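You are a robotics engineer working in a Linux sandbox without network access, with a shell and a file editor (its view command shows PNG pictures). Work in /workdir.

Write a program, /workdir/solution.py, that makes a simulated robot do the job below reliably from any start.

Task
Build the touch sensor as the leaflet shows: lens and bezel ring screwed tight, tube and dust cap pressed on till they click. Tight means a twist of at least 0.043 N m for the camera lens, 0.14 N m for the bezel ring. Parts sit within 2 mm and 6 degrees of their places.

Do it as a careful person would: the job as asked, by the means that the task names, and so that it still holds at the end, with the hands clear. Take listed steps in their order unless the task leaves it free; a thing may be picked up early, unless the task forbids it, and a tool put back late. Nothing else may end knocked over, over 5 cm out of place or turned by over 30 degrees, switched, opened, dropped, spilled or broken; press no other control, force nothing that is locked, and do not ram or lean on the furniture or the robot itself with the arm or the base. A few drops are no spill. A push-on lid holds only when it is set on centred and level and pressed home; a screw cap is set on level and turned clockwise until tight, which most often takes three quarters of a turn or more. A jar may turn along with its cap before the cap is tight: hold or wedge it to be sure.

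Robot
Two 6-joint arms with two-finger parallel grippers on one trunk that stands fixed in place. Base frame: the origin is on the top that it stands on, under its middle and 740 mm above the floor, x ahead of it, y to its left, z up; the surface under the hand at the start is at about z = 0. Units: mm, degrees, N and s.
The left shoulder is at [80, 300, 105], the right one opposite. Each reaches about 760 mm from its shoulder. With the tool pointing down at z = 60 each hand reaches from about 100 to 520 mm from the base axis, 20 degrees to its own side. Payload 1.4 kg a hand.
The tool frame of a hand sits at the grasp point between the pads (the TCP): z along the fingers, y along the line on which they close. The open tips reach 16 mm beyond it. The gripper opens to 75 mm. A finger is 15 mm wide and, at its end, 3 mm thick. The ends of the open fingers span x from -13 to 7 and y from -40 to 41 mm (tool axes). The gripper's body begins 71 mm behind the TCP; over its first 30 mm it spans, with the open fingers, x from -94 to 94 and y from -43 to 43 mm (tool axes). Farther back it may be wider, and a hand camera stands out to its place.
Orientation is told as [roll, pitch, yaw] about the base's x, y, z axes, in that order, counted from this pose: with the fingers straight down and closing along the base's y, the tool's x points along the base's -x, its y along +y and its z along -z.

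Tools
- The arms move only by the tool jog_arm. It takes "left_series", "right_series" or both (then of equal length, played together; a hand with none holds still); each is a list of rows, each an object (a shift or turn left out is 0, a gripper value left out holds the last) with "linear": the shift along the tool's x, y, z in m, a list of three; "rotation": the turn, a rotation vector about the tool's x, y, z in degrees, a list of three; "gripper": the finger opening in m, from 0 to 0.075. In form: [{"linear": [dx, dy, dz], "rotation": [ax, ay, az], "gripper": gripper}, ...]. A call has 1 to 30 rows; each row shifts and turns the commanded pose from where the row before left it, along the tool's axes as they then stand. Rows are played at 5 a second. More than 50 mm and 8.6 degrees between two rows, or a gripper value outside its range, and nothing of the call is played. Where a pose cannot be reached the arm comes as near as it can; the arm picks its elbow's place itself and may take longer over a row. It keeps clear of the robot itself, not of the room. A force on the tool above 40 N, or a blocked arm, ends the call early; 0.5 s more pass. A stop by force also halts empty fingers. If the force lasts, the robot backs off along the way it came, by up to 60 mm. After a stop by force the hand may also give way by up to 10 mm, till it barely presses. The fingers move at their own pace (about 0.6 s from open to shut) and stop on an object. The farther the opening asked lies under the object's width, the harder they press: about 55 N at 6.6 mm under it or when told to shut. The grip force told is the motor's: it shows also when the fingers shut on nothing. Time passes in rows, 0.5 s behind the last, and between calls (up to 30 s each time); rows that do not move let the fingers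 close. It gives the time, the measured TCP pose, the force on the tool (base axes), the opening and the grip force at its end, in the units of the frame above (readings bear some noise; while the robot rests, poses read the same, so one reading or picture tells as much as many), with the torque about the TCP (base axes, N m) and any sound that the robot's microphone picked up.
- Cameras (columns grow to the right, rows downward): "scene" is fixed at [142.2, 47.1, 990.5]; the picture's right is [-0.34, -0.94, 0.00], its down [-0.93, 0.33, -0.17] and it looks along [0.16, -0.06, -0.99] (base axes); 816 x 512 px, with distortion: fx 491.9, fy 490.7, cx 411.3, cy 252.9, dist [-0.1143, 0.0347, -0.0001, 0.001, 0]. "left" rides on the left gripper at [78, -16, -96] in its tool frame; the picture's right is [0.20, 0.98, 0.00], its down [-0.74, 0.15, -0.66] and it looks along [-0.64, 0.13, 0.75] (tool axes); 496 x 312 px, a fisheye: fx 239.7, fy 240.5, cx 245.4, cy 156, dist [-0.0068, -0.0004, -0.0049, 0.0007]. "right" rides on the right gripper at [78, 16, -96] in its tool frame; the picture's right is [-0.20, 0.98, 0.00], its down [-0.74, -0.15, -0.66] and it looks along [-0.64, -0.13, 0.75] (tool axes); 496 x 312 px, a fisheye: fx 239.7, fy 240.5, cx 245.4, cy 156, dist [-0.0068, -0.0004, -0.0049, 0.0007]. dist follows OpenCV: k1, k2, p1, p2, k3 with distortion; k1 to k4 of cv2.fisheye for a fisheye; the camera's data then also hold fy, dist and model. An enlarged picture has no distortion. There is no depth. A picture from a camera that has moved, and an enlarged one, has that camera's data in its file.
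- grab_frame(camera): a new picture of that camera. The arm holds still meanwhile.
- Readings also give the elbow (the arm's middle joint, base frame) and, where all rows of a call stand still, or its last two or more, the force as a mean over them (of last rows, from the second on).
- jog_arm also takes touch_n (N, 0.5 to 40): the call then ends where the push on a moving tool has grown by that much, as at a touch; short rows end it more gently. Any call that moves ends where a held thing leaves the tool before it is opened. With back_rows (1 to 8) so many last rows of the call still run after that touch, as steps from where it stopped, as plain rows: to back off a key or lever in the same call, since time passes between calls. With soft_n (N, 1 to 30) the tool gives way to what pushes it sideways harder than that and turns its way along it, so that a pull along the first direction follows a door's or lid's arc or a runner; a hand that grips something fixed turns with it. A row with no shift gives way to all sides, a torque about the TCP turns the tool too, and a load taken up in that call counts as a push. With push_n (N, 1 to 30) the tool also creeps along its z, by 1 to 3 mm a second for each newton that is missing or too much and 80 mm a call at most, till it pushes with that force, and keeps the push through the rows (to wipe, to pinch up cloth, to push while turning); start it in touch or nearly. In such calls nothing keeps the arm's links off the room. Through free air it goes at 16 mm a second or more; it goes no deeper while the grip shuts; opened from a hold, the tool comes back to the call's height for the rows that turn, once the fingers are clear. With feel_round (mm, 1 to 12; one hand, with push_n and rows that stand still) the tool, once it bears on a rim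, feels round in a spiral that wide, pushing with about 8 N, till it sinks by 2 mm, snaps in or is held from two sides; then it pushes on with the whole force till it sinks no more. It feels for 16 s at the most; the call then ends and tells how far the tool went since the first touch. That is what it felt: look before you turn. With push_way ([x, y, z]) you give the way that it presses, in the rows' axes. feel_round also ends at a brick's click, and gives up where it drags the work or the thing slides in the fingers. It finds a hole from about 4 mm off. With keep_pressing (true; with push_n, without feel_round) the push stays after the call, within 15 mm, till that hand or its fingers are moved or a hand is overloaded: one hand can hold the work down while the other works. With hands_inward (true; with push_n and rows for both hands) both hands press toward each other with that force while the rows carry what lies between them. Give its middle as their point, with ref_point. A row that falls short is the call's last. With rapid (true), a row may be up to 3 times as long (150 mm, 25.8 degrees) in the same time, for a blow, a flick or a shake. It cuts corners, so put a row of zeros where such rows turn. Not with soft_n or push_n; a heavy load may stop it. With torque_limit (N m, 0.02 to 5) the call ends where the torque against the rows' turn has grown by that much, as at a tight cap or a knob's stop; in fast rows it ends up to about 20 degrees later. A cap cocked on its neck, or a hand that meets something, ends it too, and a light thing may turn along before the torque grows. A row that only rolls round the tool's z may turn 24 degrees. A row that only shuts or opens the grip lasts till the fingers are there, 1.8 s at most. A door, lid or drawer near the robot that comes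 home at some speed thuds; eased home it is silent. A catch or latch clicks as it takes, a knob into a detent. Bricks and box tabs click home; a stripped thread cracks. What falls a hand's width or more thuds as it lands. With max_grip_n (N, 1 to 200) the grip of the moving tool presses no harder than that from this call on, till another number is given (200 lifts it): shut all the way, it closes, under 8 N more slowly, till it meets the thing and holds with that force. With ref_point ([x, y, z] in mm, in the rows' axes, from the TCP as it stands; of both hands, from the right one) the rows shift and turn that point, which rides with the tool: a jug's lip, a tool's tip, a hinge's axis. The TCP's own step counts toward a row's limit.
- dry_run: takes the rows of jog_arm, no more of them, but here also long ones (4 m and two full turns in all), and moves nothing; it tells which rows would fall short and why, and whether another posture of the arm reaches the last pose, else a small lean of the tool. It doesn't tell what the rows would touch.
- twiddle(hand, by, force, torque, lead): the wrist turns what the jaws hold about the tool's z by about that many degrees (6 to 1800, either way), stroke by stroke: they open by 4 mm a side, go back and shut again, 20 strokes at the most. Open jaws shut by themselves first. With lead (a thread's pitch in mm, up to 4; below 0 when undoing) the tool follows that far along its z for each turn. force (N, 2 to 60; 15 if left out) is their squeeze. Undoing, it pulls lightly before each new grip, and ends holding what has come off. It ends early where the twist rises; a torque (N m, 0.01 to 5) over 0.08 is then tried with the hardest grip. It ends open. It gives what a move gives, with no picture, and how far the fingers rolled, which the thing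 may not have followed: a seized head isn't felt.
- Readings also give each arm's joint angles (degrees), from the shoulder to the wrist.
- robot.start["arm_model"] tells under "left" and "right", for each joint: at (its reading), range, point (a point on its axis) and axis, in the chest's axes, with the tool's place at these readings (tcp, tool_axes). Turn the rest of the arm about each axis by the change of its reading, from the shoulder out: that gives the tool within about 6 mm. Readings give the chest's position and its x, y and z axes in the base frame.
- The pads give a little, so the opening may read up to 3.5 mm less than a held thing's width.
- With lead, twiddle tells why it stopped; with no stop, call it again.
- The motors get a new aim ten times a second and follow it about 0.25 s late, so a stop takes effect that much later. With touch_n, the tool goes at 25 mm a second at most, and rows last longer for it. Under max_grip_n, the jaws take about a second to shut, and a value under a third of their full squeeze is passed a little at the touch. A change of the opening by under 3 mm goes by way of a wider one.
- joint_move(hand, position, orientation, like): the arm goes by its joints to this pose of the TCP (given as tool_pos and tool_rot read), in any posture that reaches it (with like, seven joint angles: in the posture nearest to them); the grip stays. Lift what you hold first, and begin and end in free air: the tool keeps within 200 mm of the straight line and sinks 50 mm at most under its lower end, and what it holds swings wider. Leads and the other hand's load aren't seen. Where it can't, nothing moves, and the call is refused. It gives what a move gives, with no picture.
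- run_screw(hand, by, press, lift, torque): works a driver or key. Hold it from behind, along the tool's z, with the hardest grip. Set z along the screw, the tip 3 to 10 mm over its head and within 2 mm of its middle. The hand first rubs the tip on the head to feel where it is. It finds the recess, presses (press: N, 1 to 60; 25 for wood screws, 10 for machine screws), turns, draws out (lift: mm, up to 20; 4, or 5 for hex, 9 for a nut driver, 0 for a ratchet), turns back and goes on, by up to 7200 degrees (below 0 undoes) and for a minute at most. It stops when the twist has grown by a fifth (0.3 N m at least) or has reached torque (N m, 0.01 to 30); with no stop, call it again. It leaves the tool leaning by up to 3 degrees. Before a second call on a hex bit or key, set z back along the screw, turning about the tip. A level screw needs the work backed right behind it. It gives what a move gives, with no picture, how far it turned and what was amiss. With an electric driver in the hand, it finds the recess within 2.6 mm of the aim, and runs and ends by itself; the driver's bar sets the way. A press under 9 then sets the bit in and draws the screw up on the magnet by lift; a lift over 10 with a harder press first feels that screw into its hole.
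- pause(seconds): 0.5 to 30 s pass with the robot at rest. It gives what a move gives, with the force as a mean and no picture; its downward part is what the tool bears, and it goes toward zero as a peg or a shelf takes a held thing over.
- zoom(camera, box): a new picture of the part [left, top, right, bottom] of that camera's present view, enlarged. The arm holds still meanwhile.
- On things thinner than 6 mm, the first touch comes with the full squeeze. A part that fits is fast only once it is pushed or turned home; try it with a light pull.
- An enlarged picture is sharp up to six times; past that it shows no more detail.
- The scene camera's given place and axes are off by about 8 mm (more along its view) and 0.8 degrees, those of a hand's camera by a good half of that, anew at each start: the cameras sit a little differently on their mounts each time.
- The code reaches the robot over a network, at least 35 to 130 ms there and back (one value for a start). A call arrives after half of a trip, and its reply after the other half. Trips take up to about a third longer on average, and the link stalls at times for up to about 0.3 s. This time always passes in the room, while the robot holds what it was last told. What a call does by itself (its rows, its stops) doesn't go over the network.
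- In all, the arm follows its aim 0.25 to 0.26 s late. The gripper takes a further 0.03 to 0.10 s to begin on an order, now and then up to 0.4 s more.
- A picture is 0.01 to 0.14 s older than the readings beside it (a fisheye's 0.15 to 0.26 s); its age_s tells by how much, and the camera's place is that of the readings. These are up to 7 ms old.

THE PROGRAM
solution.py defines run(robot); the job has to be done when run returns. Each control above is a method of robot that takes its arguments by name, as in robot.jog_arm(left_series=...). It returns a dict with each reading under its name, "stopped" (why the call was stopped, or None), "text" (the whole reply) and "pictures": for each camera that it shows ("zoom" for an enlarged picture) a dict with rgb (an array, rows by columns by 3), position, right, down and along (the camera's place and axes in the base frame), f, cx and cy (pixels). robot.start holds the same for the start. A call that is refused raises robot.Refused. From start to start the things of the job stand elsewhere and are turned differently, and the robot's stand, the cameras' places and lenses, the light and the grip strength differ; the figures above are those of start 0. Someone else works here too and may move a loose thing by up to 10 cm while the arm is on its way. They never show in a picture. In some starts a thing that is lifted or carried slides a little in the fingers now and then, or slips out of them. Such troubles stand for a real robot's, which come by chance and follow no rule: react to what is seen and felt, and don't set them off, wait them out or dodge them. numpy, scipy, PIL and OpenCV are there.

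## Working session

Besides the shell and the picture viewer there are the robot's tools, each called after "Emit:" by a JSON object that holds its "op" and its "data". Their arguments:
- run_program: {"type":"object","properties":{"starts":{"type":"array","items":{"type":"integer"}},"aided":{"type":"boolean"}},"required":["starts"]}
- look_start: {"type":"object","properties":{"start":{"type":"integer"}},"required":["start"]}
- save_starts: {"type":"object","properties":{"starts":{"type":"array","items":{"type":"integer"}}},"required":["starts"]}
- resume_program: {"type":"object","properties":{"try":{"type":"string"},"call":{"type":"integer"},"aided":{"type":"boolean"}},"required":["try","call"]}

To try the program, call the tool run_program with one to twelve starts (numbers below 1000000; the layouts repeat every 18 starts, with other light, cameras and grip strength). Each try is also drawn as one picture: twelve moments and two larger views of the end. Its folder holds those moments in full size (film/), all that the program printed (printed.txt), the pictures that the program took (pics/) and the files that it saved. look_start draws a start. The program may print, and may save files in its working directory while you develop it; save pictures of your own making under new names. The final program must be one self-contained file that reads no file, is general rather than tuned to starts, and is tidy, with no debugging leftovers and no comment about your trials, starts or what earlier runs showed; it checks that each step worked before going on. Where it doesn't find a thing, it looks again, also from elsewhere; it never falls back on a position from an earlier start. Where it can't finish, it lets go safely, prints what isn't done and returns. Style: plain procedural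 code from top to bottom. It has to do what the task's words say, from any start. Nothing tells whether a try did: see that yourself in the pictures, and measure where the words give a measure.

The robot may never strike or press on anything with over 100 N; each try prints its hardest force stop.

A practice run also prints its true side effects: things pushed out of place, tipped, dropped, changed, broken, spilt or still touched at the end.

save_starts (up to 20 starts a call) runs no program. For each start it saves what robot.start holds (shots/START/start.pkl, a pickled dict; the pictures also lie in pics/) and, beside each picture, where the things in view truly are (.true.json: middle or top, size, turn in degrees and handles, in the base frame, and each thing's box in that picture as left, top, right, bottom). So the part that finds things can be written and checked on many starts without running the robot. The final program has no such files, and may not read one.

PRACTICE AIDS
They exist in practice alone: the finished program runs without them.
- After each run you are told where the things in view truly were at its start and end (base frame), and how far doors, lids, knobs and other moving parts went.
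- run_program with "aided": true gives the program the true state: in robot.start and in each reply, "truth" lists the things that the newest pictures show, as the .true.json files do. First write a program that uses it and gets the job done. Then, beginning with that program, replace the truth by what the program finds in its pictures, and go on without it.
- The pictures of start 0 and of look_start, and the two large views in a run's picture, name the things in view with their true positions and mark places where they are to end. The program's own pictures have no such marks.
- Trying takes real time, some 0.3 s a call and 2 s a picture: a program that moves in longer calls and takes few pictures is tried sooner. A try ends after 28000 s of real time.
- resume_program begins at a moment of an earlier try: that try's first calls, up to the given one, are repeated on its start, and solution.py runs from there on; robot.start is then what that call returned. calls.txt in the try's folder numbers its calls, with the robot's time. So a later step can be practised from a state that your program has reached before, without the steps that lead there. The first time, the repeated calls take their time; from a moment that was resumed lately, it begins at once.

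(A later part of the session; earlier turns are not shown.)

```bash
cd /workdir; cut -c1-190 runs/015_start6/out.txt | grep -v -E "^[0-9]+ (scene|mark|candidate)" | awk '$1<1045' | head -330
```

```text
8 mount [ 3.5 -0.6 -3.9  3.5 -0.6 -3.9  3.5 -0.6 -3.9]  
16 mount [-3.2 -2.6  4.  -3.2 -2.6  4.1 -3.3 -2.7  4.1]  
26 recognise foot 12 [  1.1   6.   -2.4  -0.2  -0.1 -75.7] 0.52 #0 
26 recognise board 12 [ -0.2  -1.8  -1.5  -0.1  -0.  -81.9] 0.58 #1 
26 recognise lens 12 [ 1.3  0.8 -2.4  0.  -0.   0. ] 0.72 #2 
26 recognise tube 12 [-0.2 -1.2  7.2  0.1 -0.2 -0. ] 0.54 #3 
26 recognise ring 12 [ 0.7  0.1 -4.5  0.1 -0.1 -0. ] 0.68 #4 
26 recognise disc 12 [ 0.7 -1.2 -1.8  0.   0.   0. ] 0.56 #5 
26 recognise dome 12 [ 2.5  0.2  0.9  0.  -0.1  0. ] 0.67 #6 
26 recognise bezel 12 [ 3.2 -2.2 -0.1  0.  -0.  -0. ] 0.59 #7 
26 recognise cap 12 [ 3.5 -3.3 -3.2  0.  -0.1  0. ] 0.67 #8 
26 ===== board  | 268,204 z0 y98 t0 F 228,28 y104
26 foot spot [232.4  39.8] 3 [220.  12.] 4.20 111.09  | 268,204 z0 y98 t0 F 228,28 y104
26 grasp board left cost 2.59 twist -60.34 lean 0 True  | 268,204 z0 y98 t0 F 228,28 y104
44 recognise board 14 [ -7.1 -14.1   1.1   0.5   0.3   1.5] 0.65 #9 | 268,204 z0 y98 t0 F 228,28 y104
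48 recognise board 8 [-0.9 -0.6 -0.3 -0.2 -0.1  0.1] 0.67 #10 | 268,204 z0 y98 t0 F 228,28 y104
51 recognise board 5 [-0.  -0.1 -0.1 -0.1 -0.2 -0.1] 0.65 #11 | 268,204 z0 y98 t0 F 228,28 y104
53 settled 1 [-0.9 -0.5 -0.7 -0.1 -0.5 -0.2]  | 268,204 z0 y98 t0 F 228,28 y104
54 closed board 15.20  | 267,204 z0 y98 t0 F 228,28 y104
55 held board [0.6 2.5 0.4 0.5 0.2 0.8] 0.62 #12 | 267,205 z20 y98 t0 F 228,28 y104
59 recognise foot 14 [-2.2 -2.   4.2 -0.8  0.7  1.8] 0.59 #13 | rel 0.2,1.0 z40 y103 t0 F 228,28 y104
62 held board [-0.1 -0.2 -2.4 -0.4  0.3 -0.1] 0.71 #14 | rel -3.4,2.9 z34 y104 t1 F 228,28 y104
62 gauge [-1.8  0.8 35.6] [ 1.4  0.6 -1.3  0.2  0.4  0.3] 0.50 #15 | rel -3.4,2.9 z34 y104 t1 F 228,28 y104
76 settled 13 [ 0.9  0.4 -0.3  0.   0.   0.2]  | rel -2.7,1.7 z32 y104 t0 F 228,28 y104
76 held board [ 0.1 -0.1  0.  -0.5 -0.3  0.1] 0.70 #16 | rel -2.7,1.7 z32 y104 t0 F 228,28 y104
76 gauge [-0.9  0.6 32.4] [ 0.1 -0.5  1.5 -0.3 -0.3 -0.1] 0.61 #17 | rel -2.7,1.7 z32 y104 t0 F 228,28 y104
89 settled 13 [ 0.8  0.2 -0.8  0.1 -0.1  0.1]  | rel -2.7,1.7 z34 y104 t0 F 228,28 y104
93 sunk [ 0.6  0.1 29.2] 4  | rel -1.5,2.4 z30 y104 t1 F 228,28 y104
96 pressed 2 [ 0.1 -0.  29.4] [1.4, -1.3, 6.8] None  | rel -1.5,2.4 z30 y104 t1 F 228,28 y104
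99 pressed 4 [ 0.   0.8 29. ] [0.0, -1.7, 6.6] None  | rel -1.5,2.4 z30 y104 t1 F 228,28 y104
103 held board [ 0.  -0.   0.  -0.2 -0.  -0. ] 0.72 #18 | rel -0.5,2.2 z33 y104 t1 F 228,28 y104
103 gauge [ 1.4  0.  32.8] [-0.1 -0.3  0.2 -0.  -0.1  0.1] 0.60 #19 | rel -0.5,2.2 z33 y104 t1 F 228,28 y104
116 settled 13 [-0.8 -0.3  0.2  0.1 -0.1 -0.2]  | rel -2.7,1.7 z32 y105 t0 F 228,28 y104
116 held board [ 0.  -0.1 -1.5 -0.1 -0.2  0. ] 0.71 #20 | rel -2.7,1.7 z32 y105 t0 F 228,28 y104
116 gauge [-1.3 -0.2 32.3] [ 0.7  0.6 -0.5  0.1  0.   0. ] 0.59 #21 | rel -2.7,1.7 z32 y105 t0 F 228,28 y104
120 sunk [-0.4  0.2 29.2] 3  | rel -2.7,1.7 z30 y105 t0 F 228,28 y104
122 pressed 2 [-0.8  0.4 29.6] [-0.8, 0.3, 4.6] None  | rel -2.7,1.7 z30 y105 t0 F 228,28 y104
125 pressed 4 [-0.9  0.1 29.4] [0.3, 0.2, 6.2] None  | rel -2.7,1.7 z30 y105 t0 F 228,28 y104
129 held board [ 0.  -0.  -0.  -0.1 -0.   0. ] 0.70 #22 | rel -0.5,2.2 z32 y105 t1 F 228,28 y104
129 gauge [ 1.5  0.6 32.1] [-0.2  0.5  0.7  0.1  0.  -0.1] 0.60 #23 | rel -0.5,2.2 z32 y105 t1 F 228,28 y104
142 settled 13 [ 0.9  0.3  0.2  0.  -0.1  0.1]  | rel -0.7,1.2 z34 y104 t1 F 228,28 y104
142 held board [-0. -0. -0.  0.  0. -0.] 0.70 #24 | rel -0.7,1.2 z34 y104 t1 F 228,28 y104
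142 gauge [ 0.6 -0.5 33.8] [-1.2 -0.7 -0.5 -0.  -0.  -0.1] 0.60 #25 | rel -0.7,1.2 z34 y104 t1 F 228,28 y104
147 sunk [ 1.6 -0.4 29.3] 4  | rel 0.5,1.9 z30 y104 t1 F 228,28 y104
149 pressed 2 [ 1.1 -1.6 25.9] [-0.1, -1.4, 1.2] None  | rel 0.0,0.0 z26 y104 t1 F 228,28 y104
154 pressed 2 [ 1.  -1.  21.4] [-0.2, 1.0, 2.6] None  | rel 0.2,1.0 z22 y104 t1 F 228,28 y104
159 inspect foot [ 0.7  0.5  0.3 -0.   0.1 -0. ] 0.58 #26 | rel 0.2,1.0 z22 y104 t0 F 228,28 y104
159 inspect board [-0.1  0.2  0.2] 0.51 0.66 #27 | rel 0.2,1.0 z22 y104 t0 F 228,28 y104
159 ===== lens  | 377,291 z0 y-94 t0 F 228,28 y104
159 foot spot [233.3  39.3] 1 [228.  24.] 4.11 100.73  | 377,291 z0 y-94 t0 F 228,28 y104
159 grasp lens left cost 2.23 twist 0.00 lean 0 True  | 377,291 z0 y-94 t0 F 228,28 y104
166 recognise lens 14 [ 2.   6.2 -5.9 -0.1 -0.4  0. ] 0.58 #28 | 377,291 z0 y-94 t0 F 228,28 y104
170 recognise lens 8 [ 0.9 -0.7  0.1  0.7 -0.   0. ] 0.51 #29 | 377,291 z0 y-94 t0 F 228,28 y104
172 recognise lens 5 [ 0.1 -2.   0.1  0.3  0.1  0. ] 0.51 #30 | 377,291 z0 y-94 t0 F 228,28 y104
177 settled 4 [ 0.4 -0.8 -0.1  0.1  0.1 -0. ]  | 377,291 z0 y-94 t0 F 228,28 y104
178 closed lens 18.10  | 377,290 z0 y-94 t0 F 228,28 y104
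180 held lens [-1.   0.8  1.6  0.3  0.4  0. ] 0.71 #31 | 376,290 z18 y-94 t1 F 228,28 y104
185 recognise foot 14 [-1.   0.4  4.   0.1  0.  -1.1] 0.56 #32 | rel -0.2,3.2 z50 y-150 t1 F 228,28 y104
188 held lens [-0.4  0.6  0.7  0.4  0.3 -0. ] 0.66 #33 | rel -0.5,2.2 z46 y-151 t0 F 228,28 y104
188 gauge [ 1.1  0.6 46.1] [ 1.  -0.3 -0.3  0.1  0.   0.1] 0.54 #34 | rel -0.5,2.2 z46 y-151 t0 F 228,28 y104
193 settled 4 [-0.2 -0.2 -1.3  0.3 -0.1 -0.1]  | rel -2.7,1.7 z42 y-151 t0 F 228,28 y104
193 held lens [-0.1  0.   0.   0.   0.2 -0. ] 0.67 #35 | rel -2.7,1.7 z42 y-151 t0 F 228,28 y104
193 gauge [-0.7 -0.2 42.6] [ 0.1  0.2  0.2 -0.   0.1  0.1] 0.54 #36 | rel -2.7,1.7 z42 y-151 t0 F 228,28 y104
199 sunk [ 0.6  0.  37. ] 5  | rel -1.7,1.5 z37 y-151 t1 F 228,28 y104
202 pressed 2 [ 1.5 -0.8 34.4] [0.8, 0.5, 3.6] None  | rel 0.0,0.0 z34 y-151 t1 F 227,28 y104
205 pressed 2 [ 1.4 -0.7 34.3] [1.4, -1.5, 5.1] None  | rel 0.0,0.0 z34 y-151 t1 F 227,28 y104
211 inspect foot [-0.2  0.4  0.8 -0.   0.1 -0.1] 0.57 #37 | rel 0.0,0.0 z34 y-151 t0 F 227,28 y104
211 inspect lens [ 0.  -0.   2.9] 0.69 0.56 #38 | rel 0.0,0.0 z34 y-151 t0 F 227,28 y104
217 recognise foot 8 [ 1.6  3.8 -2.  -0.2  0.1  0.5] 0.59 #39 | rel 0.0,0.0 z34 y-151 t0 F 227,28 y104
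221 recognise foot 8 [-1.6 -0.5 -0.8 -0.1  0.3 -0.4] 0.55 #40 | rel 0.0,0.0 z34 y-151 t0 F 227,28 y104
224 settled 1 [-0.3 -0.9 -1.2  0.2  0.4 -0.2]  | rel 0.0,0.0 z34 y-151 t0 F 227,28 y104
226 stroke 0 18.60 16.10  | rel 0.0,0.0 z34 y-151 t1 F 227,28 y104
233 turned -97.83 [-0.06, -0.03, 0.01] None None  | rel -0.2,-1.0 z33 y11 t1 F 227,28 y104
240 recognise foot 8 [ 1.1  0.2  0.9 -0.3  0.1  0.5] 0.56 #41 | rel 0.0,0.0 z34 y9 t0 F 227,28 y104
240 foot turned 0.49  | rel 0.0,0.0 z34 y9 t0 F 227,28 y104
243 settled 0 [ 1.1 -0.6 -0.3 -0.1  0.   0.5]  | rel 0.0,0.0 z34 y9 t0 F 227,28 y104
245 stroke 1 18.60 16.90  | rel 0.0,0.0 z33 y10 t3 F 227,28 y104
252 turned -97.99 [-0.1, 0.0, 0.0] None None  | rel -0.5,-1.9 z33 y173 t3 F 227,28 y104
260 recognise foot 8 [ 0.4 -0.4 -0.2  0.  -0.1  0. ] 0.55 #42 | rel 0.0,0.0 z33 y171 t0 F 227,28 y104
260 foot turned 0.05  | rel 0.0,0.0 z33 y171 t0 F 227,28 y104
262 settled 1 [-0.3  0.  -1.3  0.5  0.2  0.2]  | rel 0.0,0.0 z33 y171 t0 F 227,28 y104
265 stroke 2 18.50 16.00  | rel 0.0,0.0 z33 y171 t0 F 227,28 y104
271 turned -98.01 [0.0, 0.02, 0.01] None None  | rel 0.7,-1.2 z32 y-26 t2 F 227,28 y104
279 recognise foot 8 [-0.3  0.2  0.  -0.1  0.  -0.1] 0.55 #43 | rel 0.0,0.0 z32 y-28 t0 F 227,28 y104
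279 foot turned -0.10  | rel 0.0,0.0 z32 y-28 t0 F 227,28 y104
282 settled 1 [ 0.4 -1.2  0.6 -0.1 -0.2  0.4]  | rel 0.0,0.0 z32 y-28 t0 F 227,28 y104
284 stroke 3 18.50 16.80  | rel 0.0,0.0 z32 y-27 t2 F 227,28 y104
291 turned -98.71 [-0.06, 0.03, -0.03] None None  | rel -0.2,-1.0 z31 y134 t3 F 227,28 y104
299 recognise foot 8 [-0.4 -0.2  0.3 -0.  -0.   0. ] 0.55 #44 | rel 0.0,0.0 z32 y133 t0 F 227,28 y104
299 foot turned 0.02  | rel 0.0,0.0 z32 y133 t0 F 227,28 y104
302 settled 1 [-0.7 -1.5  0.2  0.2 -0.1  0.2]  | rel 0.0,0.0 z32 y133 t0 F 227,28 y104
304 stroke 4 18.50 16.60  | rel 0.0,0.0 z32 y134 t1 F 227,28 y104
311 turned -97.94 [0.04, 0.02, 0.01] None None  | rel 0.7,-1.2 z31 y-64 t2 F 227,28 y104
318 recognise foot 8 [ 0.3  0.3  0.  -0.2 -0.1 -0. ] 0.56 #45 | rel 0.0,0.0 z31 y-65 t0 F 227,28 y104
318 foot turned -0.01  | rel 0.0,0.0 z31 y-65 t0 F 227,28 y104
321 settled 1 [-0.7 -0.7  1.1  0.1  0.   0.1]  | rel 0.0,0.0 z31 y-65 t0 F 227,28 y104
324 stroke 5 18.50 15.90  | rel 1.0,-0.2 z31 y-65 t1 F 227,28 y104
330 turned -97.49 [0.03, -0.03, 0.17] None None  | rel 0.7,-1.2 z31 y-154 t3 F 227,28 y104
338 recognise foot 8 [ 0.2 -0.5 -0.3  0.2  0.2  0. ] 0.56 #46 | rel -0.2,-1.0 z31 y-151 t0 F 227,28 y104
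338 foot turned 0.04  | rel -0.2,-1.0 z31 y-151 t0 F 227,28 y104
343 settled 4 [-1.7 -1.8 -0.2  0.5  0.2  0.1]  | rel -0.2,-1.0 z31 y-151 t0 F 227,28 y104
346 stroke 6 18.50 16.30  | rel 0.0,0.0 z31 y-151 t1 F 227,28 y104
350 NOTE jog_arm ['stopped in row 15 (left hand): the held thing left the tool; the commanded pose is now the measured one']  | rel 1.2,4.9 z29 y-149 t17 F 227,28 y104
350 turned 19.34 [-0.01, 0.0, -0.03] stopped in row 15 (left hand): the held thing left the tool; the commanded pose is now the measured one None  | rel 1.2,4.9 z29 y-149 t17 F 227,28 y104
355 recognise foot 8 [-0.3  0.3  0.2 -0.1  0.  -0.1] 0.58 #47 | rel -0.2,-1.0 z31 y-151 t0 F 227,28 y104
355 foot turned -0.11  | rel -0.2,-1.0 z31 y-151 t0 F 227,28 y104
357 settled 0 [-0.2  0.9 -0.1 -0.   0.   0.2]  | rel -0.2,-1.0 z31 y-151 t0 F 227,28 y104
359 stroke 7 18.40 54.80  | rel -0.2,-1.0 z31 y-151 t0 F 227,28 y104
360 test 0 [0.06, -0.01, 0.05] [-0.2  1.2 -0.4 -0.2  0.3 -0.8] 98.03 None  | rel 0.0,0.0 z31 y-152 t0 F 227,28 y104
361 test 1 [0.05, 0.0, 0.19] [-0.1  1.3 -0.6  0.5  0.3 -1.7] 96.88 None  | rel 0.0,0.0 z31 y-153 t0 F 227,28 y104
362 test 2 [0.02, 0.01, 0.32] [-0.1  1.5 -0.7  0.4  0.3 -2.7] 95.88 None  | rel 0.0,0.0 z31 y-154 t0 F 227,28 y104
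363 test 3 [-0.04, 0.03, 0.36] [ 0.1  1.3 -0.6  0.3  0.5 -2.4] 93.76 None  | rel 0.0,0.0 z31 y-157 t0 F 227,28 y102
364 test 4 [-0.01, 0.0, 0.4] [ 0.1  1.2 -0.5 -0.4  1.  -2.8] 92.05 None  | rel 0.0,0.0 z31 y-158 t0 F 228,28 y101
365 test 5 [0.03, 0.0, 0.37] [-0.1  1.4 -0.7 -0.3  0.5 -2.9] 90.25 None  | rel 0.0,0.0 z31 y-160 t0 F 227,29 y99
366 test 6 [0.04, 0.01, 0.35] [ 0.3  1.4 -0.7  0.1  1.2 -2.7] 88.12 None  | rel 0.0,0.0 z31 y-162 t0 F 227,29 y97
367 test 7 [-0.03, 0.03, 0.37] [ 0.1  1.2 -0.5 -0.4  1.1 -2.7] 86.05 None  | rel 0.0,0.0 z31 y-164 t0 F 228,29 y95
368 test 8 [0.04, 0.0, 0.37] [ 0.2  1.1 -0.4 -0.7  0.9 -2.5] 83.94 None  | rel 0.0,0.0 z31 y-166 t1 F 228,29 y93
369 test 9 [-0.02, 0.03, 0.36] [ 0.5  1.3 -0.6 -0.5  1.3 -2.6] 82.02 None  | rel 0.0,0.0 z31 y-168 t1 F 228,29 y91
373 recognise foot 8 [  0.5   1.4  -0.5   0.2  -0.6 -13.4] 0.54 #48 | rel 0.0,0.0 z31 y-166 t0 F 228,29 y91
373 foot turned -13.44  | rel 0.0,0.0 z31 y-166 t0 F 228,29 y91
377 inspect foot [-1.7 -0.6  0.1  0.  -0.1 -0.4] 0.56 #49 | rel 0.0,0.0 z31 y-166 t0 F 228,29 y91
377 inspect lens [ 0.  -0.   0.4] 0.84 0.55 #50 | rel 0.0,0.0 z31 y-166 t0 F 228,29 y91
377 ===== tube  | 340,48 z0 y-104 t0 F 228,29 y91
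377 foot spot [233.2  43.9] 1 [224.  24.] 4.15 104.73  | 340,48 z0 y-104 t0 F 228,29 y91
377 grasp tube left cost 2.30 twist 0.00 lean 0 True  | 340,48 z0 y-104 t0 F 228,29 y91
385 recognise tube 14 [ 3.   2.2  3.5 -0.2 -0.2  0. ] 0.55 #51 | 340,48 z0 y-104 t0 F 228,29 y91
388 recognise tube 8 [ 0.1 -2.1 -0.6 -0.3 -0.3 -0. ] 0.55 #52 | 340,48 z0 y-104 t0 F 228,29 y91
390 recognise tube 5 [-2.5 -0.8  0.2  0.4  0.6  0.1] 0.57 #53 | 340,48 z0 y-104 t0 F 228,29 y91
395 settled 4 [ 0.7 -0.4 -0.9  0.  -0.  -0. ]  | 340,48 z0 y-104 t0 F 228,29 y91
397 closed tube 48.00  | 339,47 z0 y-104 t0 F 228,29 y91
398 held tube [-0.4  0.8  0.7  0.2 -0.  -0. ] 0.64 #54 | 338,48 z14 y-104 t1 F 228,29 y91
401 recognise foot 14 [-0.9 -3.1  0.8  0.2  0.  -1. ] 0.53 #55 | rel 1.0,1.0 z64 y-119 t1 F 228,29 y91
405 held tube [-0.  -0.  -0.  -0.1  0.   0. ] 0.63 #56 | rel -3.0,0.1 z32 y-120 t0 F 228,29 y91
405 gauge [-1.5  0.1 33.2] [ 0.8 -0.4 -1.1  0.   0.2 -0.1] 0.56 #57 | rel -3.0,0.1 z32 y-120 t0 F 228,29 y91
408 settled 1 [-0.4  0.2 -0.8  0.3  0.1  0.1]  | rel -4.0,0.1 z28 y-120 t0 F 228,29 y91
409 held tube [-0.   0.1  0.   0.1  0.  -0. ] 0.63 #58 | rel -3.0,0.1 z24 y-120 t0 F 228,29 y91
409 gauge [-1.3 -0.3 24.5] [-0.4  0.1  0.3 -0.   0.5  0.1] 0.57 #59 | rel -3.0,0.1 z24 y-120 t0 F 228,29 y91
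422 settled 13 [-0.4 -0.8  0.1 -0.1  0.1  0.1]  | rel -3.0,0.1 z20 y-120 t1 F 228,29 y91
422 held tube [-0.  0.  0.  0.  0. -0.] 0.63 #60 | rel -3.0,0.1 z20 y-120 t1 F 228,29 y91
422 gauge [-0.1 -0.9 20.3] [ 0.2  0.2  1.   0.7 -0.6  0.3] 0.54 #61 | rel -3.0,0.1 z20 y-120 t1 F 228,29 y91
431 settled 9 [-0.3 -0.5  0.1  0.1  0.1 -0. ]  | rel -3.0,0.1 z21 y-120 t1 F 228,29 y91
435 sunk [ 2.7  0.  13.7] 4  | rel -1.0,0.0 z12 y-120 t3 F 228,29 y91
438 pressed 3 [ 1.9  0.1 12.9] [0.6, -1.9, 5.6] None  | rel -1.0,0.0 z12 y-120 t2 F 228,29 y91
441 NOTE jog_arm ['heard: snap']  | rel 0.0,0.0 z12 y-120 t0 F 228,29 y91
441 pressed 6 [ 3.   0.6 11.7] [1.0, -0.5, 9.2] snap  | rel 0.0,0.0 z12 y-120 t0 F 228,29 y91
444 pressed 6 [ 3.   0.6 11.7] [1.4, -1.5, 8.8] None  | rel 0.0,0.0 z12 y-120 t0 F 228,29 y91
449 inspect foot [-0.1  0.2  0.5 -0.5  0.  -0.1] 0.58 #62 | rel 0.0,0.0 z12 y-120 t0 F 228,29 y91
449 inspect tube [-0.  -0.  -1.4] 1.02 0.38 #63 | rel 0.0,0.0 z12 y-120 t0 F 228,29 y91
449 ===== ring  | 159,183 z0 y59 t0 F 228,29 y91
449 foot spot [233.   40.6] 1 [224.  24.] 4.13 143.96  | 159,183 z0 y59 t0 F 228,29 y91
449 NOTE dry_run ["left hand would fall short: row 12 (row 12: the arm would meet the robot's body; short by 14.0 mm and 0.0 degrees; no clear posture reaches the last pose from here; it do"
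449 grasp ring left cost 1.88 twist 0.00 lean 0 False  | 159,183 z0 y59 t0 F 228,29 y91
449 NOTE dry_run ["left hand would fall short: row 11, 12 (row 11: the arm would meet the robot's body; short by 8.0 mm and 0.0 degrees; no clear posture reaches the last pose from here; it"
449 grasp ring left cost 1.89 twist -16.00 lean 0 False  | 159,183 z0 y59 t0 F 228,29 y91
449 grasp ring left cost 1.89 twist 16.00 lean 0 True  | 159,183 z0 y59 t0 F 228,29 y91
456 recognise ring 14 [ 1.6  1.2  0.  -0.3  0.   0. ] 0.68 #64 | 159,183 z0 y59 t0 F 228,29 y91
459 recognise ring 8 [ 0.  -1.   0.1 -0.1 -0.   0. ] 0.63 #65 | 159,183 z0 y59 t0 F 228,29 y91
461 recognise ring 5 [-0.8 -0.   0.3  0.2  0.3 -0. ] 0.62 #66 | 159,183 z0 y59 t0 F 228,29 y91
463 settled 1 [-0.2  0.2 -0.4 -0.4 -0.1  0.2]  | 159,183 z0 y59 t0 F 228,29 y91
465 closed ring 48.00  | 158,183 z0 y59 t0 F 228,29 y91
466 held ring [-0.1  0.3  0.4  0.  -0.2 -0. ] 0.54 #67 | 158,183 z20 y59 t1 F 228,29 y91
470 recognise foot 14 [ 0.   0.4 -0.4 -0.2 -0.1 -0.2] 0.53 #68 | rel -1.0,2.0 z78 y35 t0 F 228,29 y91
473 held ring [-0.  0.  0.  0. -0. -0.] 0.58 #69 | rel -3.0,1.1 z70 y35 t0 F 228,29 y91
473 gauge [-1.7 -0.  69.2] [ 0.7 -0.3 -0.8 -0.2 -0.  -0.1] 0.51 #70 | rel -3.0,1.1 z70 y35 t0 F 228,29 y91
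486 settled 13 [ 0.  -0.1  0.3 -0.   0.  -0. ]  | rel -2.0,1.0 z64 y35 t0 F 228,29 y91
486 held ring [-0.1  0.1  0.2  0.3  0.2 -0. ] 0.60 #71 | rel -2.0,1.0 z64 y35 t0 F 228,29 y91
< truncated lines 168-173 >
...el 0.0,0.0 z55 y35 t0 F 228,29 y91
502 ===== disc  | 327,133 z0 y-17 t0 F 228,29 y91
502 foot spot [233.2  41.1] 1 [224.  24.] 4.13 143.96  | 327,133 z0 y-17 t0 F 228,29 y91
502 grasp disc left cost 2.20 twist 0.00 lean 0 True  | 327,133 z0 y-17 t0 F 228,29 y91
507 recognise disc 14 [ 1.4  1.7 -2.6  0.   0.2  0. ] 0.56 #75 | 327,133 z0 y-17 t0 F 228,29 y91
510 recognise disc 8 [ 0.  -0.4  1.  -0.1 -0.7  0. ] 0.56 #76 | 327,133 z0 y-17 t0 F 228,29 y91
513 recognise disc 5 [-0.9 -0.5  0.4 -0.1 -0.  -0. ] 0.58 #77 | 327,133 z0 y-17 t0 F 228,29 y91
520 settled 7 [-0.4 -0.3 -0.7  0.2  0.4 -0.1]  | 327,133 z0 y-17 t0 F 228,29 y91
522 closed disc 34.10  | 327,133 z0 y-17 t1 F 228,29 y91
524 held disc [-0.3  0.1 -0.  -0.2 -0.3 -0. ] 0.60 #78 | 325,134 z20 y-17 t1 F 228,29 y91
527 recognise foot 14 [-0.6 -1.7 -0.2 -0.1  0.4 -0.5] 0.54 #79 | rel 1.1,4.0 z87 y-43 t1 F 228,29 y91
530 held disc [-0.   0.1  0.2  0.1  0.  -0. ] 0.62 #80 | rel -2.0,1.0 z79 y-43 t1 F 228,29 y91
530 gauge [ 0.1 -0.2 78.2] [ 1.   0.8 -0.7  0.8  0.   0.2] 0.57 #81 | rel -2.0,1.0 z79 y-43 t1 F 228,29 y91
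542 settled 11 [-0.2  0.1 -0.  -0.   0.  -0.1]  | rel -2.0,1.0 z72 y-43 t1 F 228,29 y91
542 held disc [-0.1  0.1  0.1  0.1  0.  -0. ] 0.63 #82 | rel -2.0,1.0 z72 y-43 t1 F 228,29 y91
542 gauge [-0.6 -0.6 72. ] [-0.4  0.3  0.7  0.   0.  -0.1] 0.57 #83 | rel -2.0,1.0 z72 y-43 t1 F 228,29 y91
547 sunk [ 0.8  0.2 66.7] 4  | rel -1.0,1.0 z67 y-43 t2 F 228,29 y91
550 pressed 2 [ 0.8 -0.5 63.8] [0.2, 0.2, 1.0] None  | rel -1.0,0.0 z64 y-43 t2 F 228,29 y91
553 pressed 2 [ 0.7 -0.5 63.6] [1.0, -1.1, 4.0] None  | rel -1.0,0.0 z64 y-43 t2 F 228,29 y91
558 inspect foot [ 0.   0.5  0.6  0.1 -0.  -0. ] 0.59 #84 | rel -1.0,0.0 z64 y-43 t0 F 228,29 y91
558 inspect disc [ 0.  -0.   0.2] 0.17 0.53 #85 | rel -1.0,0.0 z64 y-43 t0 F 228,29 y91
558 ===== dome  | 433,-25 z0 y-92 t0 F 228,29 y91
558 foot spot [233.3  41.2] 1 [220.  24.] 4.14 156.79  | 433,-25 z0 y-92 t0 F 228,29 y91
568 grasp dome right cost 4.82 twist 48.00 lean 0 True  | 433,-25 z0 y-92 t0 F 228,29 y91
577 recognise dome 14 [ 4.2 13.1  2.7  2.4 -1.6 -0. ] 0.66 #86 | 433,-25 z0 y-92 t0 F 228,29 y91
580 recognise dome 8 [-1.7 -0.2 -0.6  0.1  0.   0. ] 0.62 #87 | 433,-25 z0 y-92 t0 F 228,29 y91
582 recognise dome 5 [ 0.9 -0.1  1.2  0.1 -0.5 -0. ] 0.61 #88 | 433,-25 z0 y-92 t0 F 228,29 y91
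590 settled 7 [ 1.7  0.3  1.1 -0.2  0.5 -0.1]  | 433,-25 z0 y-92 t0 F 228,29 y91
592 closed dome 42.00  | 431,-26 z0 y-92 t1 F 228,29 y91
593 held dome [-2.  -0.7 -0.4  0.4  0.3 -0. ] 0.65 #89 | 429,-27 z12 y-92 t1 F 228,29 y91
597 recognise foot 14 [-4.4 -2.7 -2.8  0.4  0.1  2.7] 0.59 #90 | rel 1.0,-0.0 z93 y-113 t1 F 228,29 y91
600 held dome [-0.1  0.1  0.   0.5  0.2 -0. ] 0.69 #91 | rel -2.9,3.1 z78 y-110 t1 F 228,29 y91
600 gauge [-2.8  2.8 78.5] [ 0.3  1.7  0.3  0.4 -0.2  0.2] 0.51 #92 | rel -2.9,3.1 z78 y-110 t1 F 228,29 y91
614 settled 13 [ 1.6  1.7  4.6  0.1 -0.  -0.1]  | rel -1.0,2.0 z77 y-110 t0 F 228,29 y91
614 held dome [ 0.   0.  -0.  -0.  -0.1 -0. ] 0.69 #93 | rel -1.0,2.0 z77 y-110 t0 F 228,29 y91
614 gauge [-0.8  0.9 76. ] [-0.7 -1.3  0.9 -0.5  0.1 -0.2] 0.41 #94 | rel -1.0,1.0 z77 y-110 t0 F 228,29 y91
627 settled 13 [ 3.3  4.   2.9  0.3 -0.1 -0.2]  | rel -3.9,4.1 z80 y-110 t1 F 228,29 y91
627 held dome [ 0. -0. -0. -0.  0.  0.] 0.68 #95 | rel -3.9,4.1 z79 y-110 t1 F 228,29 y91
627 gauge [-4.   3.9 77.9] [ 0.1  0.2  0.7 -0.2  0.3 -0. ] 0.38 #96 | rel -3.9,4.1 z79 y-110 t1 F 228,29 y91
641 settled 13 [ 3.2  3.1  2.8  0.2 -0.  -0.2]  | rel -2.9,4.1 z80 y-110 t1 F 228,29 y91
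641 held dome [ 0.  0. -0. -0. -0.  0.] 0.69 #97 | rel -2.9,4.1 z80 y-110 t1 F 228,29 y91
641 gauge [-2.5  3.1 79.1] [-0.2 -0.1 -0.5  0.1  0.1  0. ] 0.37 #98 | rel -2.9,4.1 z80 y-110 t1 F 228,29 y91
655 settled 13 [ 3.1  1.7  2.6 -0.  -0.  -0.3]  | rel -1.9,3.0 z80 y-110 t1 F 228,29 y91
656 sunk [-2.4  3.9 76.1] 1  | rel -2.9,4.1 z78 y-110 t1 F 228,29 y91
659 pressed 2 [-2.6  3.  75.9] [-0.5, 0.0, 5.1] None  | rel -2.9,4.1 z78 y-110 t1 F 228,29 y91
662 pressed 4 [-2.4  3.2 75.6] [-0.6, 0.2, 7.5] None  | rel -2.9,4.1 z78 y-110 t1 F 228,29 y91
666 held dome [-0.   0.   0.1  0.2 -0.1 -0. ] 0.69 #99 | rel -0.9,3.0 z82 y-110 t0 F 228,29 y91
666 gauge [-1.1  3.3 82.6] [ 1.7 -1.1 -1.8  0.4 -0.3 -0.2] 0.54 #100 | rel -0.9,3.0 z82 y-110 t0 F 228,29 y91
680 settled 13 [ 2.   1.6  3.2  0.2 -0.1 -0.1]  | rel -2.0,2.0 z78 y-110 t1 F 228,29 y91
680 held dome [-0. -0.  0. -0.  0. -0.] 0.70 #101 | rel -2.0,2.0 z77 y-110 t1 F 228,29 y91
680 gauge [-2.7  1.8 78.1] [ 0.   1.6  0.2  0.1 -0.2  0. ] 0.52 #102 | rel -2.0,2.0 z77 y-110 t0 F 228,29 y91
694 settled 13 [ 2.5  2.2  3.9  0.1 -0.  -0.2]  | rel -2.0,2.0 z77 y-110 t0 F 228,29 y91
694 held dome [-0. -0.  0. -0. -0. -0.] 0.68 #103 | rel -2.0,2.0 z77 y-110 t0 F 228,29 y91
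694 gauge [-2.1  1.9 78. ] [-0.8  0.3 -0.4  0.1  0.1  0.1] 0.50 #104 | rel -2.0,2.0 z77 y-110 t0 F 228,29 y91
708 settled 13 [ 2.2  1.7  3.7 -0.   0.  -0.2]  | rel -2.0,2.0 z77 y-110 t0 F 228,29 y91
708 held dome [ 0.  0. -0. -0.  0. -0.] 0.70 #105 | rel -1.0,2.0 z77 y-110 t0 F 228,29 y91
708 gauge [-1.4  2.2 77.1] [ 0.1  0.1  0.7 -0.  -0.1  0.2] 0.51 #106 | rel -1.0,2.0 z77 y-110 t0 F 228,29 y91
722 settled 13 [ 1.9  1.4  4.9 -0.1  0.1 -0.2]  | rel -1.0,2.0 z77 y-110 t0 F 228,29 y91
723 sunk [-1.   1.8 72.5] 0  | rel -1.0,1.0 z73 y-110 t0 F 228,29 y91
725 pressed 2 [-1.2  1.3 71.2] [-0.1, -0.9, 4.8] None  | rel -1.0,1.0 z72 y-110 t0 F 228,29 y91
731 inspect foot [-0.6 -1.   0.3 -0.1 -0.1 -0.2] 0.52 #107 | rel -1.0,1.0 z72 y-110 t0 F 228,29 y91
731 inspect dome [ 0.   0.1 -1.2] 0.47 0.58 #108 | rel -1.0,1.0 z72 y-110 t0 F 228,29 y91
731 ===== bezel  | 299,-164 z0 y-103 t0 F 228,29 y91
731 foot spot [231.4  39. ] 0 [228.  24.] 3.10 162.18  | 299,-164 z0 y-103 t0 F 228,29 y91
731 grasp bezel right cost 2.36 twist 0.00 lean 0 True  | 299,-164 z0 y-103 t0 F 228,29 y91
737 recognise bezel 14 [ 0.4 -5.9 -0.9 -0.4  0.2 -0. ] 0.55 #109 | 299,-164 z0 y-103 t0 F 228,29 y91
739 recognise bezel 8 [-0.5 -0.3 -1.4 -0.1  0.1  0. ] 0.62 #110 | 299,-164 z0 y-103 t0 F 228,29 y91
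742 recognise bezel 5 [-0.6  0.2  0.4 -0.  -0.   0. ] 0.63 #111 | 299,-164 z0 y-103 t0 F 228,29 y91
744 settled 1 [-0.4 -0.1 -0.1 -0.1  0.3 -0.2]  | 299,-164 z0 y-103 t0 F 228,29 y91
745 closed bezel 56.30  | 300,-165 z0 y-103 t0 F 228,29 y91
746 held bezel [-0.2 -0.1  0.3 -0.1 -0.1  0. ] 0.64 #112 | 297,-167 z15 y-103 t0 F 228,29 y91
751 recognise foot 14 [-0.3  2.1  0.6  1.6 -1.4 -0.6] 0.54 #113 | rel -4.9,4.1 z105 y-69 t0 F 228,29 y91
754 held bezel [-0.  0. -0.  0.  0.  0.] 0.64 #114 | rel -5.9,6.1 z83 y-70 t2 F 228,29 y91
754 gauge [-4.7  4.6 83.8] [ 1.5  1.6  0.4 -0.9  0.5 -0.1] 0.48 #115 | rel -5.9,6.1 z83 y-70 t2 F 228,29 y91
768 settled 13 [ 3.7  5.5  4.3  0.4 -0.1 -0.2]  | rel -4.9,5.1 z83 y-70 t1 F 228,29 y91
770 held bezel [ 0.  0. -0.  0. -0. -0.] 0.62 #116 | rel -1.9,3.0 z73 y-70 t2 F 228,29 y91
770 gauge [-1.9  2.6 73.9] [ 0.6 -1.2 -1.6 -1.1  1.1 -0.2] 0.51 #117 | rel -1.9,3.0 z72 y-70 t2 F 228,29 y91
784 settled 13 [ 2.4  1.3  6.1  0.4 -0.2 -0.1]  | rel 0.0,1.0 z65 y-70 t0 F 228,29 y91
784 held bezel [ 0.  0. -0.  0. -0.  0.] 0.62 #118 | rel 0.0,1.0 z65 y-70 t0 F 228,29 y91
784 gauge [-0.4  0.9 66.2] [-1.2  0.4  0.2  0.7 -0.1  0.2] 0.47 #119 | rel 0.0,1.0 z65 y-70 t0 F 228,29 y91
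793 settled 8 [ 1.9  0.5  3.3  0.2 -0.1 -0.2]  | rel 0.0,2.0 z68 y-70 t0 F 228,29 y91
793 held bezel [-0. -0.  0. -0.  0. -0.] 0.62 #120 | rel -1.0,2.0 z68 y-70 t0 F 228,29 y91
793 gauge [-0.9  2.1 69.1] [ 0.4  0.2  0.1 -0.5 -0.   0. ] 0.51 #121 | rel 0.0,2.0 z68 y-70 t0 F 228,29 y91
808 settled 13 [ 2.2  2.9  0.5  0.1  0.1 -0.1]  | rel -2.0,2.0 z71 y-70 t0 F 228,29 y91
808 held bezel [ 0. -0. -0. -0. -0. -0.] 0.62 #122 | rel -2.0,2.0 z71 y-70 t0 F 228,29 y91
808 gauge [-2.2  1.4 72.4] [-0.8 -0.9 -0.4 -0.5  0.1 -0. ] 0.42 #123 | rel -2.0,2.0 z70 y-70 t0 F 228,29 y91
822 settled 13 [ 1.2  1.   4.  -0.  -0.1 -0.2]  | rel 0.0,1.0 z67 y-70 t0 F 228,29 y91
822 sunk [-0.8  1.6 65.4] 0  | rel -1.0,2.0 z65 y-70 t0 F 228,29 y91
827 pressed 2 [ 0.1  0.1 57.4] [1.0, 0.6, 6.8] None  | rel 0.0,1.0 z57 y-70 t0 F 228,29 y91
832 inspect foot [-0.7 -0.2  1.1 -0.3  0.2  0. ] 0.53 #124 | rel 0.0,0.0 z57 y-70 t0 F 228,29 y91
832 inspect bezel [-0.2  0.   4.4] 0.65 0.61 #125 | rel 0.0,0.0 z57 y-70 t0 F 228,29 y91
838 recognise foot 8 [ 1.5  2.7  3.3 -0.8  0.4  0.3] 0.55 #126 | rel 0.0,0.0 z57 y-70 t0 F 228,29 y91
842 recognise foot 8 [-2.  -1.5 -2.6  0.8 -0.6 -0.3] 0.50 #127 | rel 0.0,0.0 z57 y-70 t0 F 228,29 y91
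846 settled 2 [-0.5 -1.6 -0.9 -0.3 -0.1  0. ]  | rel 0.0,0.0 z57 y-70 t0 F 228,29 y91
848 stroke 0 55.70 54.80  | rel -0.0,-1.0 z57 y-70 t0 F 227,29 y91
850 NOTE jog_arm ['stopped in row 5 (right hand): the torque grew by the amount asked; the commanded pose is now the measured one']  | rel 0.0,0.0 z57 y-90 t0 F 228,29 y91
850 turned 80.07 [0.37, -0.19, -0.05] stopped in row 5 (right hand): the torque grew by the amount asked; the commanded pose is now the measured one None  | rel 0.0,0.0 z57 y-90 t0 F 228,29 
854 recognise foot 8 [-0.8  2.9 -0.9  0.5 -1.   0.7] 0.60 #128 | rel 0.0,0.0 z57 y-90 t0 F 228,29 y91
854 foot turned 0.68  | rel 0.0,0.0 z57 y-90 t0 F 228,29 y91
858 settled 2 [-1.1  0.5 -0.7  0.5 -0.7  0.1]  | rel 0.0,0.0 z57 y-90 t0 F 228,29 y91
859 stroke 1 56.00 54.80  | rel 0.0,0.0 z57 y-90 t0 F 228,29 y91
860 test 0 [-0.05, 0.11, 0.01] [ 0.7  1.   0.2 -1.4  0.4  1. ] 98.16 None  | rel 0.0,0.0 z57 y-92 t0 F 228,29 y91
861 test 1 [-0.02, 0.18, 0.05] [ 0.6  1.2 -0.2 -1.   0.2  1. ] 96.25 None  | rel 0.0,0.0 z57 y-94 t0 F 228,29 y91
862 test 2 [0.04, 0.07, 0.05] [ 0.5  1.5 -0.8 -0.4  0.1  0.8] 94.09 None  | rel 0.0,0.0 z57 y-96 t0 F 228,29 y91
863 test 3 [-0.22, 0.26, 0.04] [ 0.5  1.7 -1.1 -0.1 -0.1  1.2] 92.57 None  | rel 0.0,0.0 z57 y-98 t0 F 228,29 y91
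864 test 4 [-0.07, 0.2, 0.07] [ 0.5  1.8 -1.2  0.5 -0.3  1.5] 90.75 None  | rel 0.0,0.0 z57 y-100 t0 F 228,29 y91
865 test 5 [-0.01, 0.14, 0.04] [ 0.4  3.4  0.4 -0.1 -1.8  1. ] 88.19 None  | rel 0.0,0.0 z57 y-102 t0 F 228,29 y91
866 test 6 [0.29, -0.04, 0.05] [ 0.3  3.1  0.8 -0.7 -1.8  0.7] 85.93 None  | rel 0.0,0.0 z57 y-104 t0 F 228,29 y91
867 test 7 [0.18, 0.01, 0.04] [ 0.2  3.   0.9 -1.2 -2.   0.6] 83.93 None  | rel 0.0,0.0 z57 y-106 t0 F 228,29 y91
868 test 8 [0.09, 0.06, 0.03] [ 0.1  3.   0.9 -1.3 -2.4  0.8] 82.18 None  | rel 0.0,0.0 z57 y-108 t0 F 228,29 y91
869 test 9 [-0.1, 0.18, 0.05] [ 0.   3.2  0.6 -1.2 -2.7  1.4] 80.80 None  | rel 0.0,0.0 z57 y-110 t0 F 228,29 y91
873 recognise foot 8 [-0.6 -0.3 -0.5 -0.1 -0.1  0.1] 0.56 #129 | rel 0.0,0.0 z57 y-110 t0 F 228,29 y91
873 foot turned 0.08  | rel 0.0,0.0 z57 y-110 t0 F 228,29 y91
876 settled 0 [-1.7  0.  -0.  -0.2 -0.1  0.2]  | rel 0.0,0.0 z57 y-110 t0 F 228,29 y91
877 stroke 2 56.40 55.10  | rel 0.0,0.0 z57 y-110 t0 F 228,29 y91
884 turned -97.77 [0.34, -0.14, 0.06] None None  | rel 1.0,0.1 z56 y53 t1 F 224,27 y87
892 recognise foot 8 [-2.6 -3.3  1.1  0.5 -0.5 -4.3] 0.58 #130 | rel 0.0,0.0 z56 y53 t0 F 224,27 y87
892 foot turned -4.26  | rel 0.0,0.0 z56 y53 t0 F 224,27 y87
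897 settled 3 [-1.8 -0.6  0.7  0.7 -0.6  0.4]  | rel 0.0,0.0 z56 y53 t0 F 224,27 y87
899 stroke 3 56.30 55.00  | rel 0.0,0.0 z56 y53 t0 F 224,27 y87
900 test 0 [-0.16, 0.14, 0.04] [ 0.6  0.5  0.6 -1.5  0.3  1.1] 98.17 None  | rel -1.0,-0.1 z56 y51 t0 F 224,27 y87
901 test 1 [-0.27, 0.16, 0.08] [ 0.5  0.7  0.1 -1.1  0.2  1.2] 96.30 None  | rel -1.0,-0.1 z56 y50 t0 F 224,27 y87
902 test 2 [-0.15, 0.17, 0.05] [ 0.5  1.  -0.2 -0.8  0.3  1.6] 94.69 None  | rel -1.0,-0.1 z56 y48 t0 F 224,27 y87
903 test 3 [-0.2, 0.13, 0.1] [ 0.4  1.2 -0.7 -0.2  0.1  1.3] 92.48 None  | rel -1.0,-0.1 z56 y46 t0 F 224,27 y87
904 test 4 [-0.29, 0.21, 0.06] [ 0.4  1.4 -1.   0.5  0.1  1.7] 90.88 None  | rel -1.0,-0.1 z56 y44 t0 F 224,27 y87
905 test 5 [0.15, 0.18, 0.05] [ 0.3  2.9  0.8 -0.  -1.6  1. ] 88.04 None  | rel 0.0,0.0 z56 y41 t0 F 224,27 y87
906 test 6 [-0.19, 0.29, 0.06] [ 0.2  3.   0.7 -0.5 -1.7  1.2] 86.28 None  | rel -1.0,-0.1 z56 y40 t0 F 224,27 y87
907 test 7 [-0.02, 0.24, 0.06] [ 0.1  2.8  0.9 -0.3 -1.8  1. ] 84.10 None  | rel 0.0,0.0 z56 y38 t0 F 224,27 y87
908 test 8 [-0.04, 0.29, 0.06] [-0.   2.9  0.7 -0.7 -2.   1.1] 82.28 None  | rel 0.0,0.0 z56 y36 t0 F 224,27 y87
909 test 9 [-0.25, 0.34, 0.03] [-0.1  2.9  0.7 -0.3 -2.4  1.2] 80.49 None  | rel -1.0,-0.1 z56 y34 t0 F 224,27 y87
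913 recognise foot 8 [-0.4 -0.4  0.6  0.3 -0.1 -0.3] 0.58 #131 | rel 0.0,0.0 z56 y34 t0 F 224,27 y87
913 foot turned -0.29  | rel 0.0,0.0 z56 y34 t0 F 224,27 y87
916 settled 1 [-0.7 -0.3  0.2  0.5 -0.2  0.3]  | rel 0.0,0.0 z56 y34 t0 F 224,27 y87
918 stroke 4 55.90 54.80  | rel 1.0,0.1 z56 y34 t0 F 224,26 y87
924 turned -97.89 [0.27, -0.1, 0.03] None None  | rel 0.0,0.0 z55 y-163 t0 F 219,23 y80
932 recognise foot 8 [-5.2 -3.5 -0.3  0.4  0.3 -6.6] 0.54 #132 | rel 0.0,0.0 z55 y-164 t0 F 219,23 y80
932 foot turned -6.56  | rel 0.0,0.0 z55 y-164 t0 F 219,23 y80
936 settled 2 [-0.7 -0.1 -0.7  0.6 -0.4  0.3]  | rel 0.0,0.0 z55 y-164 t0 F 219,23 y80
938 stroke 5 55.50 54.50  | rel 0.0,0.0 z55 y-164 t0 F 219,23 y80
939 test 0 [-0.33, 0.23, 0.04] [ 0.4  0.8  0.3 -1.1 -0.   1.2] 98.44 None  | rel 0.0,0.0 z55 y-165 t0 F 219,23 y80
940 test 1 [-0.42, 0.27, 0.03] [ 0.3  1.1 -0.1 -0.8 -0.1  1.7] 96.99 None  | rel 0.0,0.0 z55 y-166 t0 F 219,23 y80
941 test 2 [-0.45, 0.32, 0.08] [ 0.2  1.4 -0.4 -0.6 -0.6  1.9] 95.14 None  | rel -1.0,-0.2 z55 y-168 t1 F 219,23 y80
942 test 3 [-0.42, 0.33, 0.07] [ 0.3  1.6 -0.7 -0.4 -0.   1.9] 93.22 None  | rel -1.0,-0.2 z55 y-170 t1 F 219,23 y80
943 test 4 [-0.41, 0.28, 0.07] [ 0.2  1.6 -0.7 -0.3 -0.6  1.8] 91.09 None  | rel -1.0,-0.2 z55 y-172 t1 F 219,23 y80
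944 test 5 [-0.7, 0.18, 0.06] [ 0.   3.   1.  -0.6 -2.5  1.7] 88.90 None  | rel 0.0,0.0 z55 y-174 t0 F 219,23 y80
945 test 6 [-0.57, 0.35, 0.05] [ 0.   3.   0.9 -0.7 -1.9  1.8] 87.01 None  | rel 0.0,0.0 z55 y-176 t0 F 219,23 y80
946 test 7 [-0.59, 0.35, 0.04] [ 0.1  3.   0.9 -0.8 -2.   1.9] 85.20 None  | rel 0.0,0.0 z55 y-178 t0 F 219,23 y80
947 test 8 [-0.66, 0.41, 0.08] [-0.2  3.1  0.7 -0.8 -2.4  2. ] 83.39 None  | rel 0.0,0.0 z55 y-180 t0 F 219,23 y80
948 test 9 [-0.66, 0.46, 0.11] [-0.   3.2  0.7 -0.5 -3.   2. ] 81.34 None  | rel 0.0,0.0 z55 y178 t0 F 219,23 y80
952 recognise foot 8 [-0.6  0.1 -0.2  0.2  0.2 -0.1] 0.59 #133 | rel 0.0,0.0 z55 y178 t0 F 219,23 y80
952 foot turned -0.08  | rel 0.0,0.0 z55 y178 t0 F 219,23 y80
954 settled 0 [-0.9  0.2 -0.4  0.   0.1  0.2]  | rel 0.0,0.0 z55 y178 t0 F 219,23 y80
956 stroke 6 55.50 54.70  | rel 0.0,0.0 z55 y178 t0 F 219,23 y80
962 turned -96.82 [-0.52, 0.37, 0.08] None None  | rel -1.2,0.8 z55 y-20 t2 F 219,22 y80
970 recognise foot 8 [ 0.2 -0.2  0.2  0.   0.  -0.1] 0.59 #134 | rel 0.0,0.0 z54 y-22 t0 F 219,23 y80
970 foot turned -0.07  | rel 0.0,0.0 z54 y-22 t0 F 219,23 y80
973 settled 0 [-0.2 -0.   0.3 -0.1 -0.2  0.2]  | rel 0.0,0.0 z54 y-22 t0 F 219,23 y80
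974 stroke 7 55.70 55.00  | rel 0.0,0.0 z54 y-22 t0 F 219,23 y80
981 turned -96.98 [-0.52, 0.38, 0.05] None None  | rel -2.1,0.6 z54 y139 t2 F 219,22 y80
```

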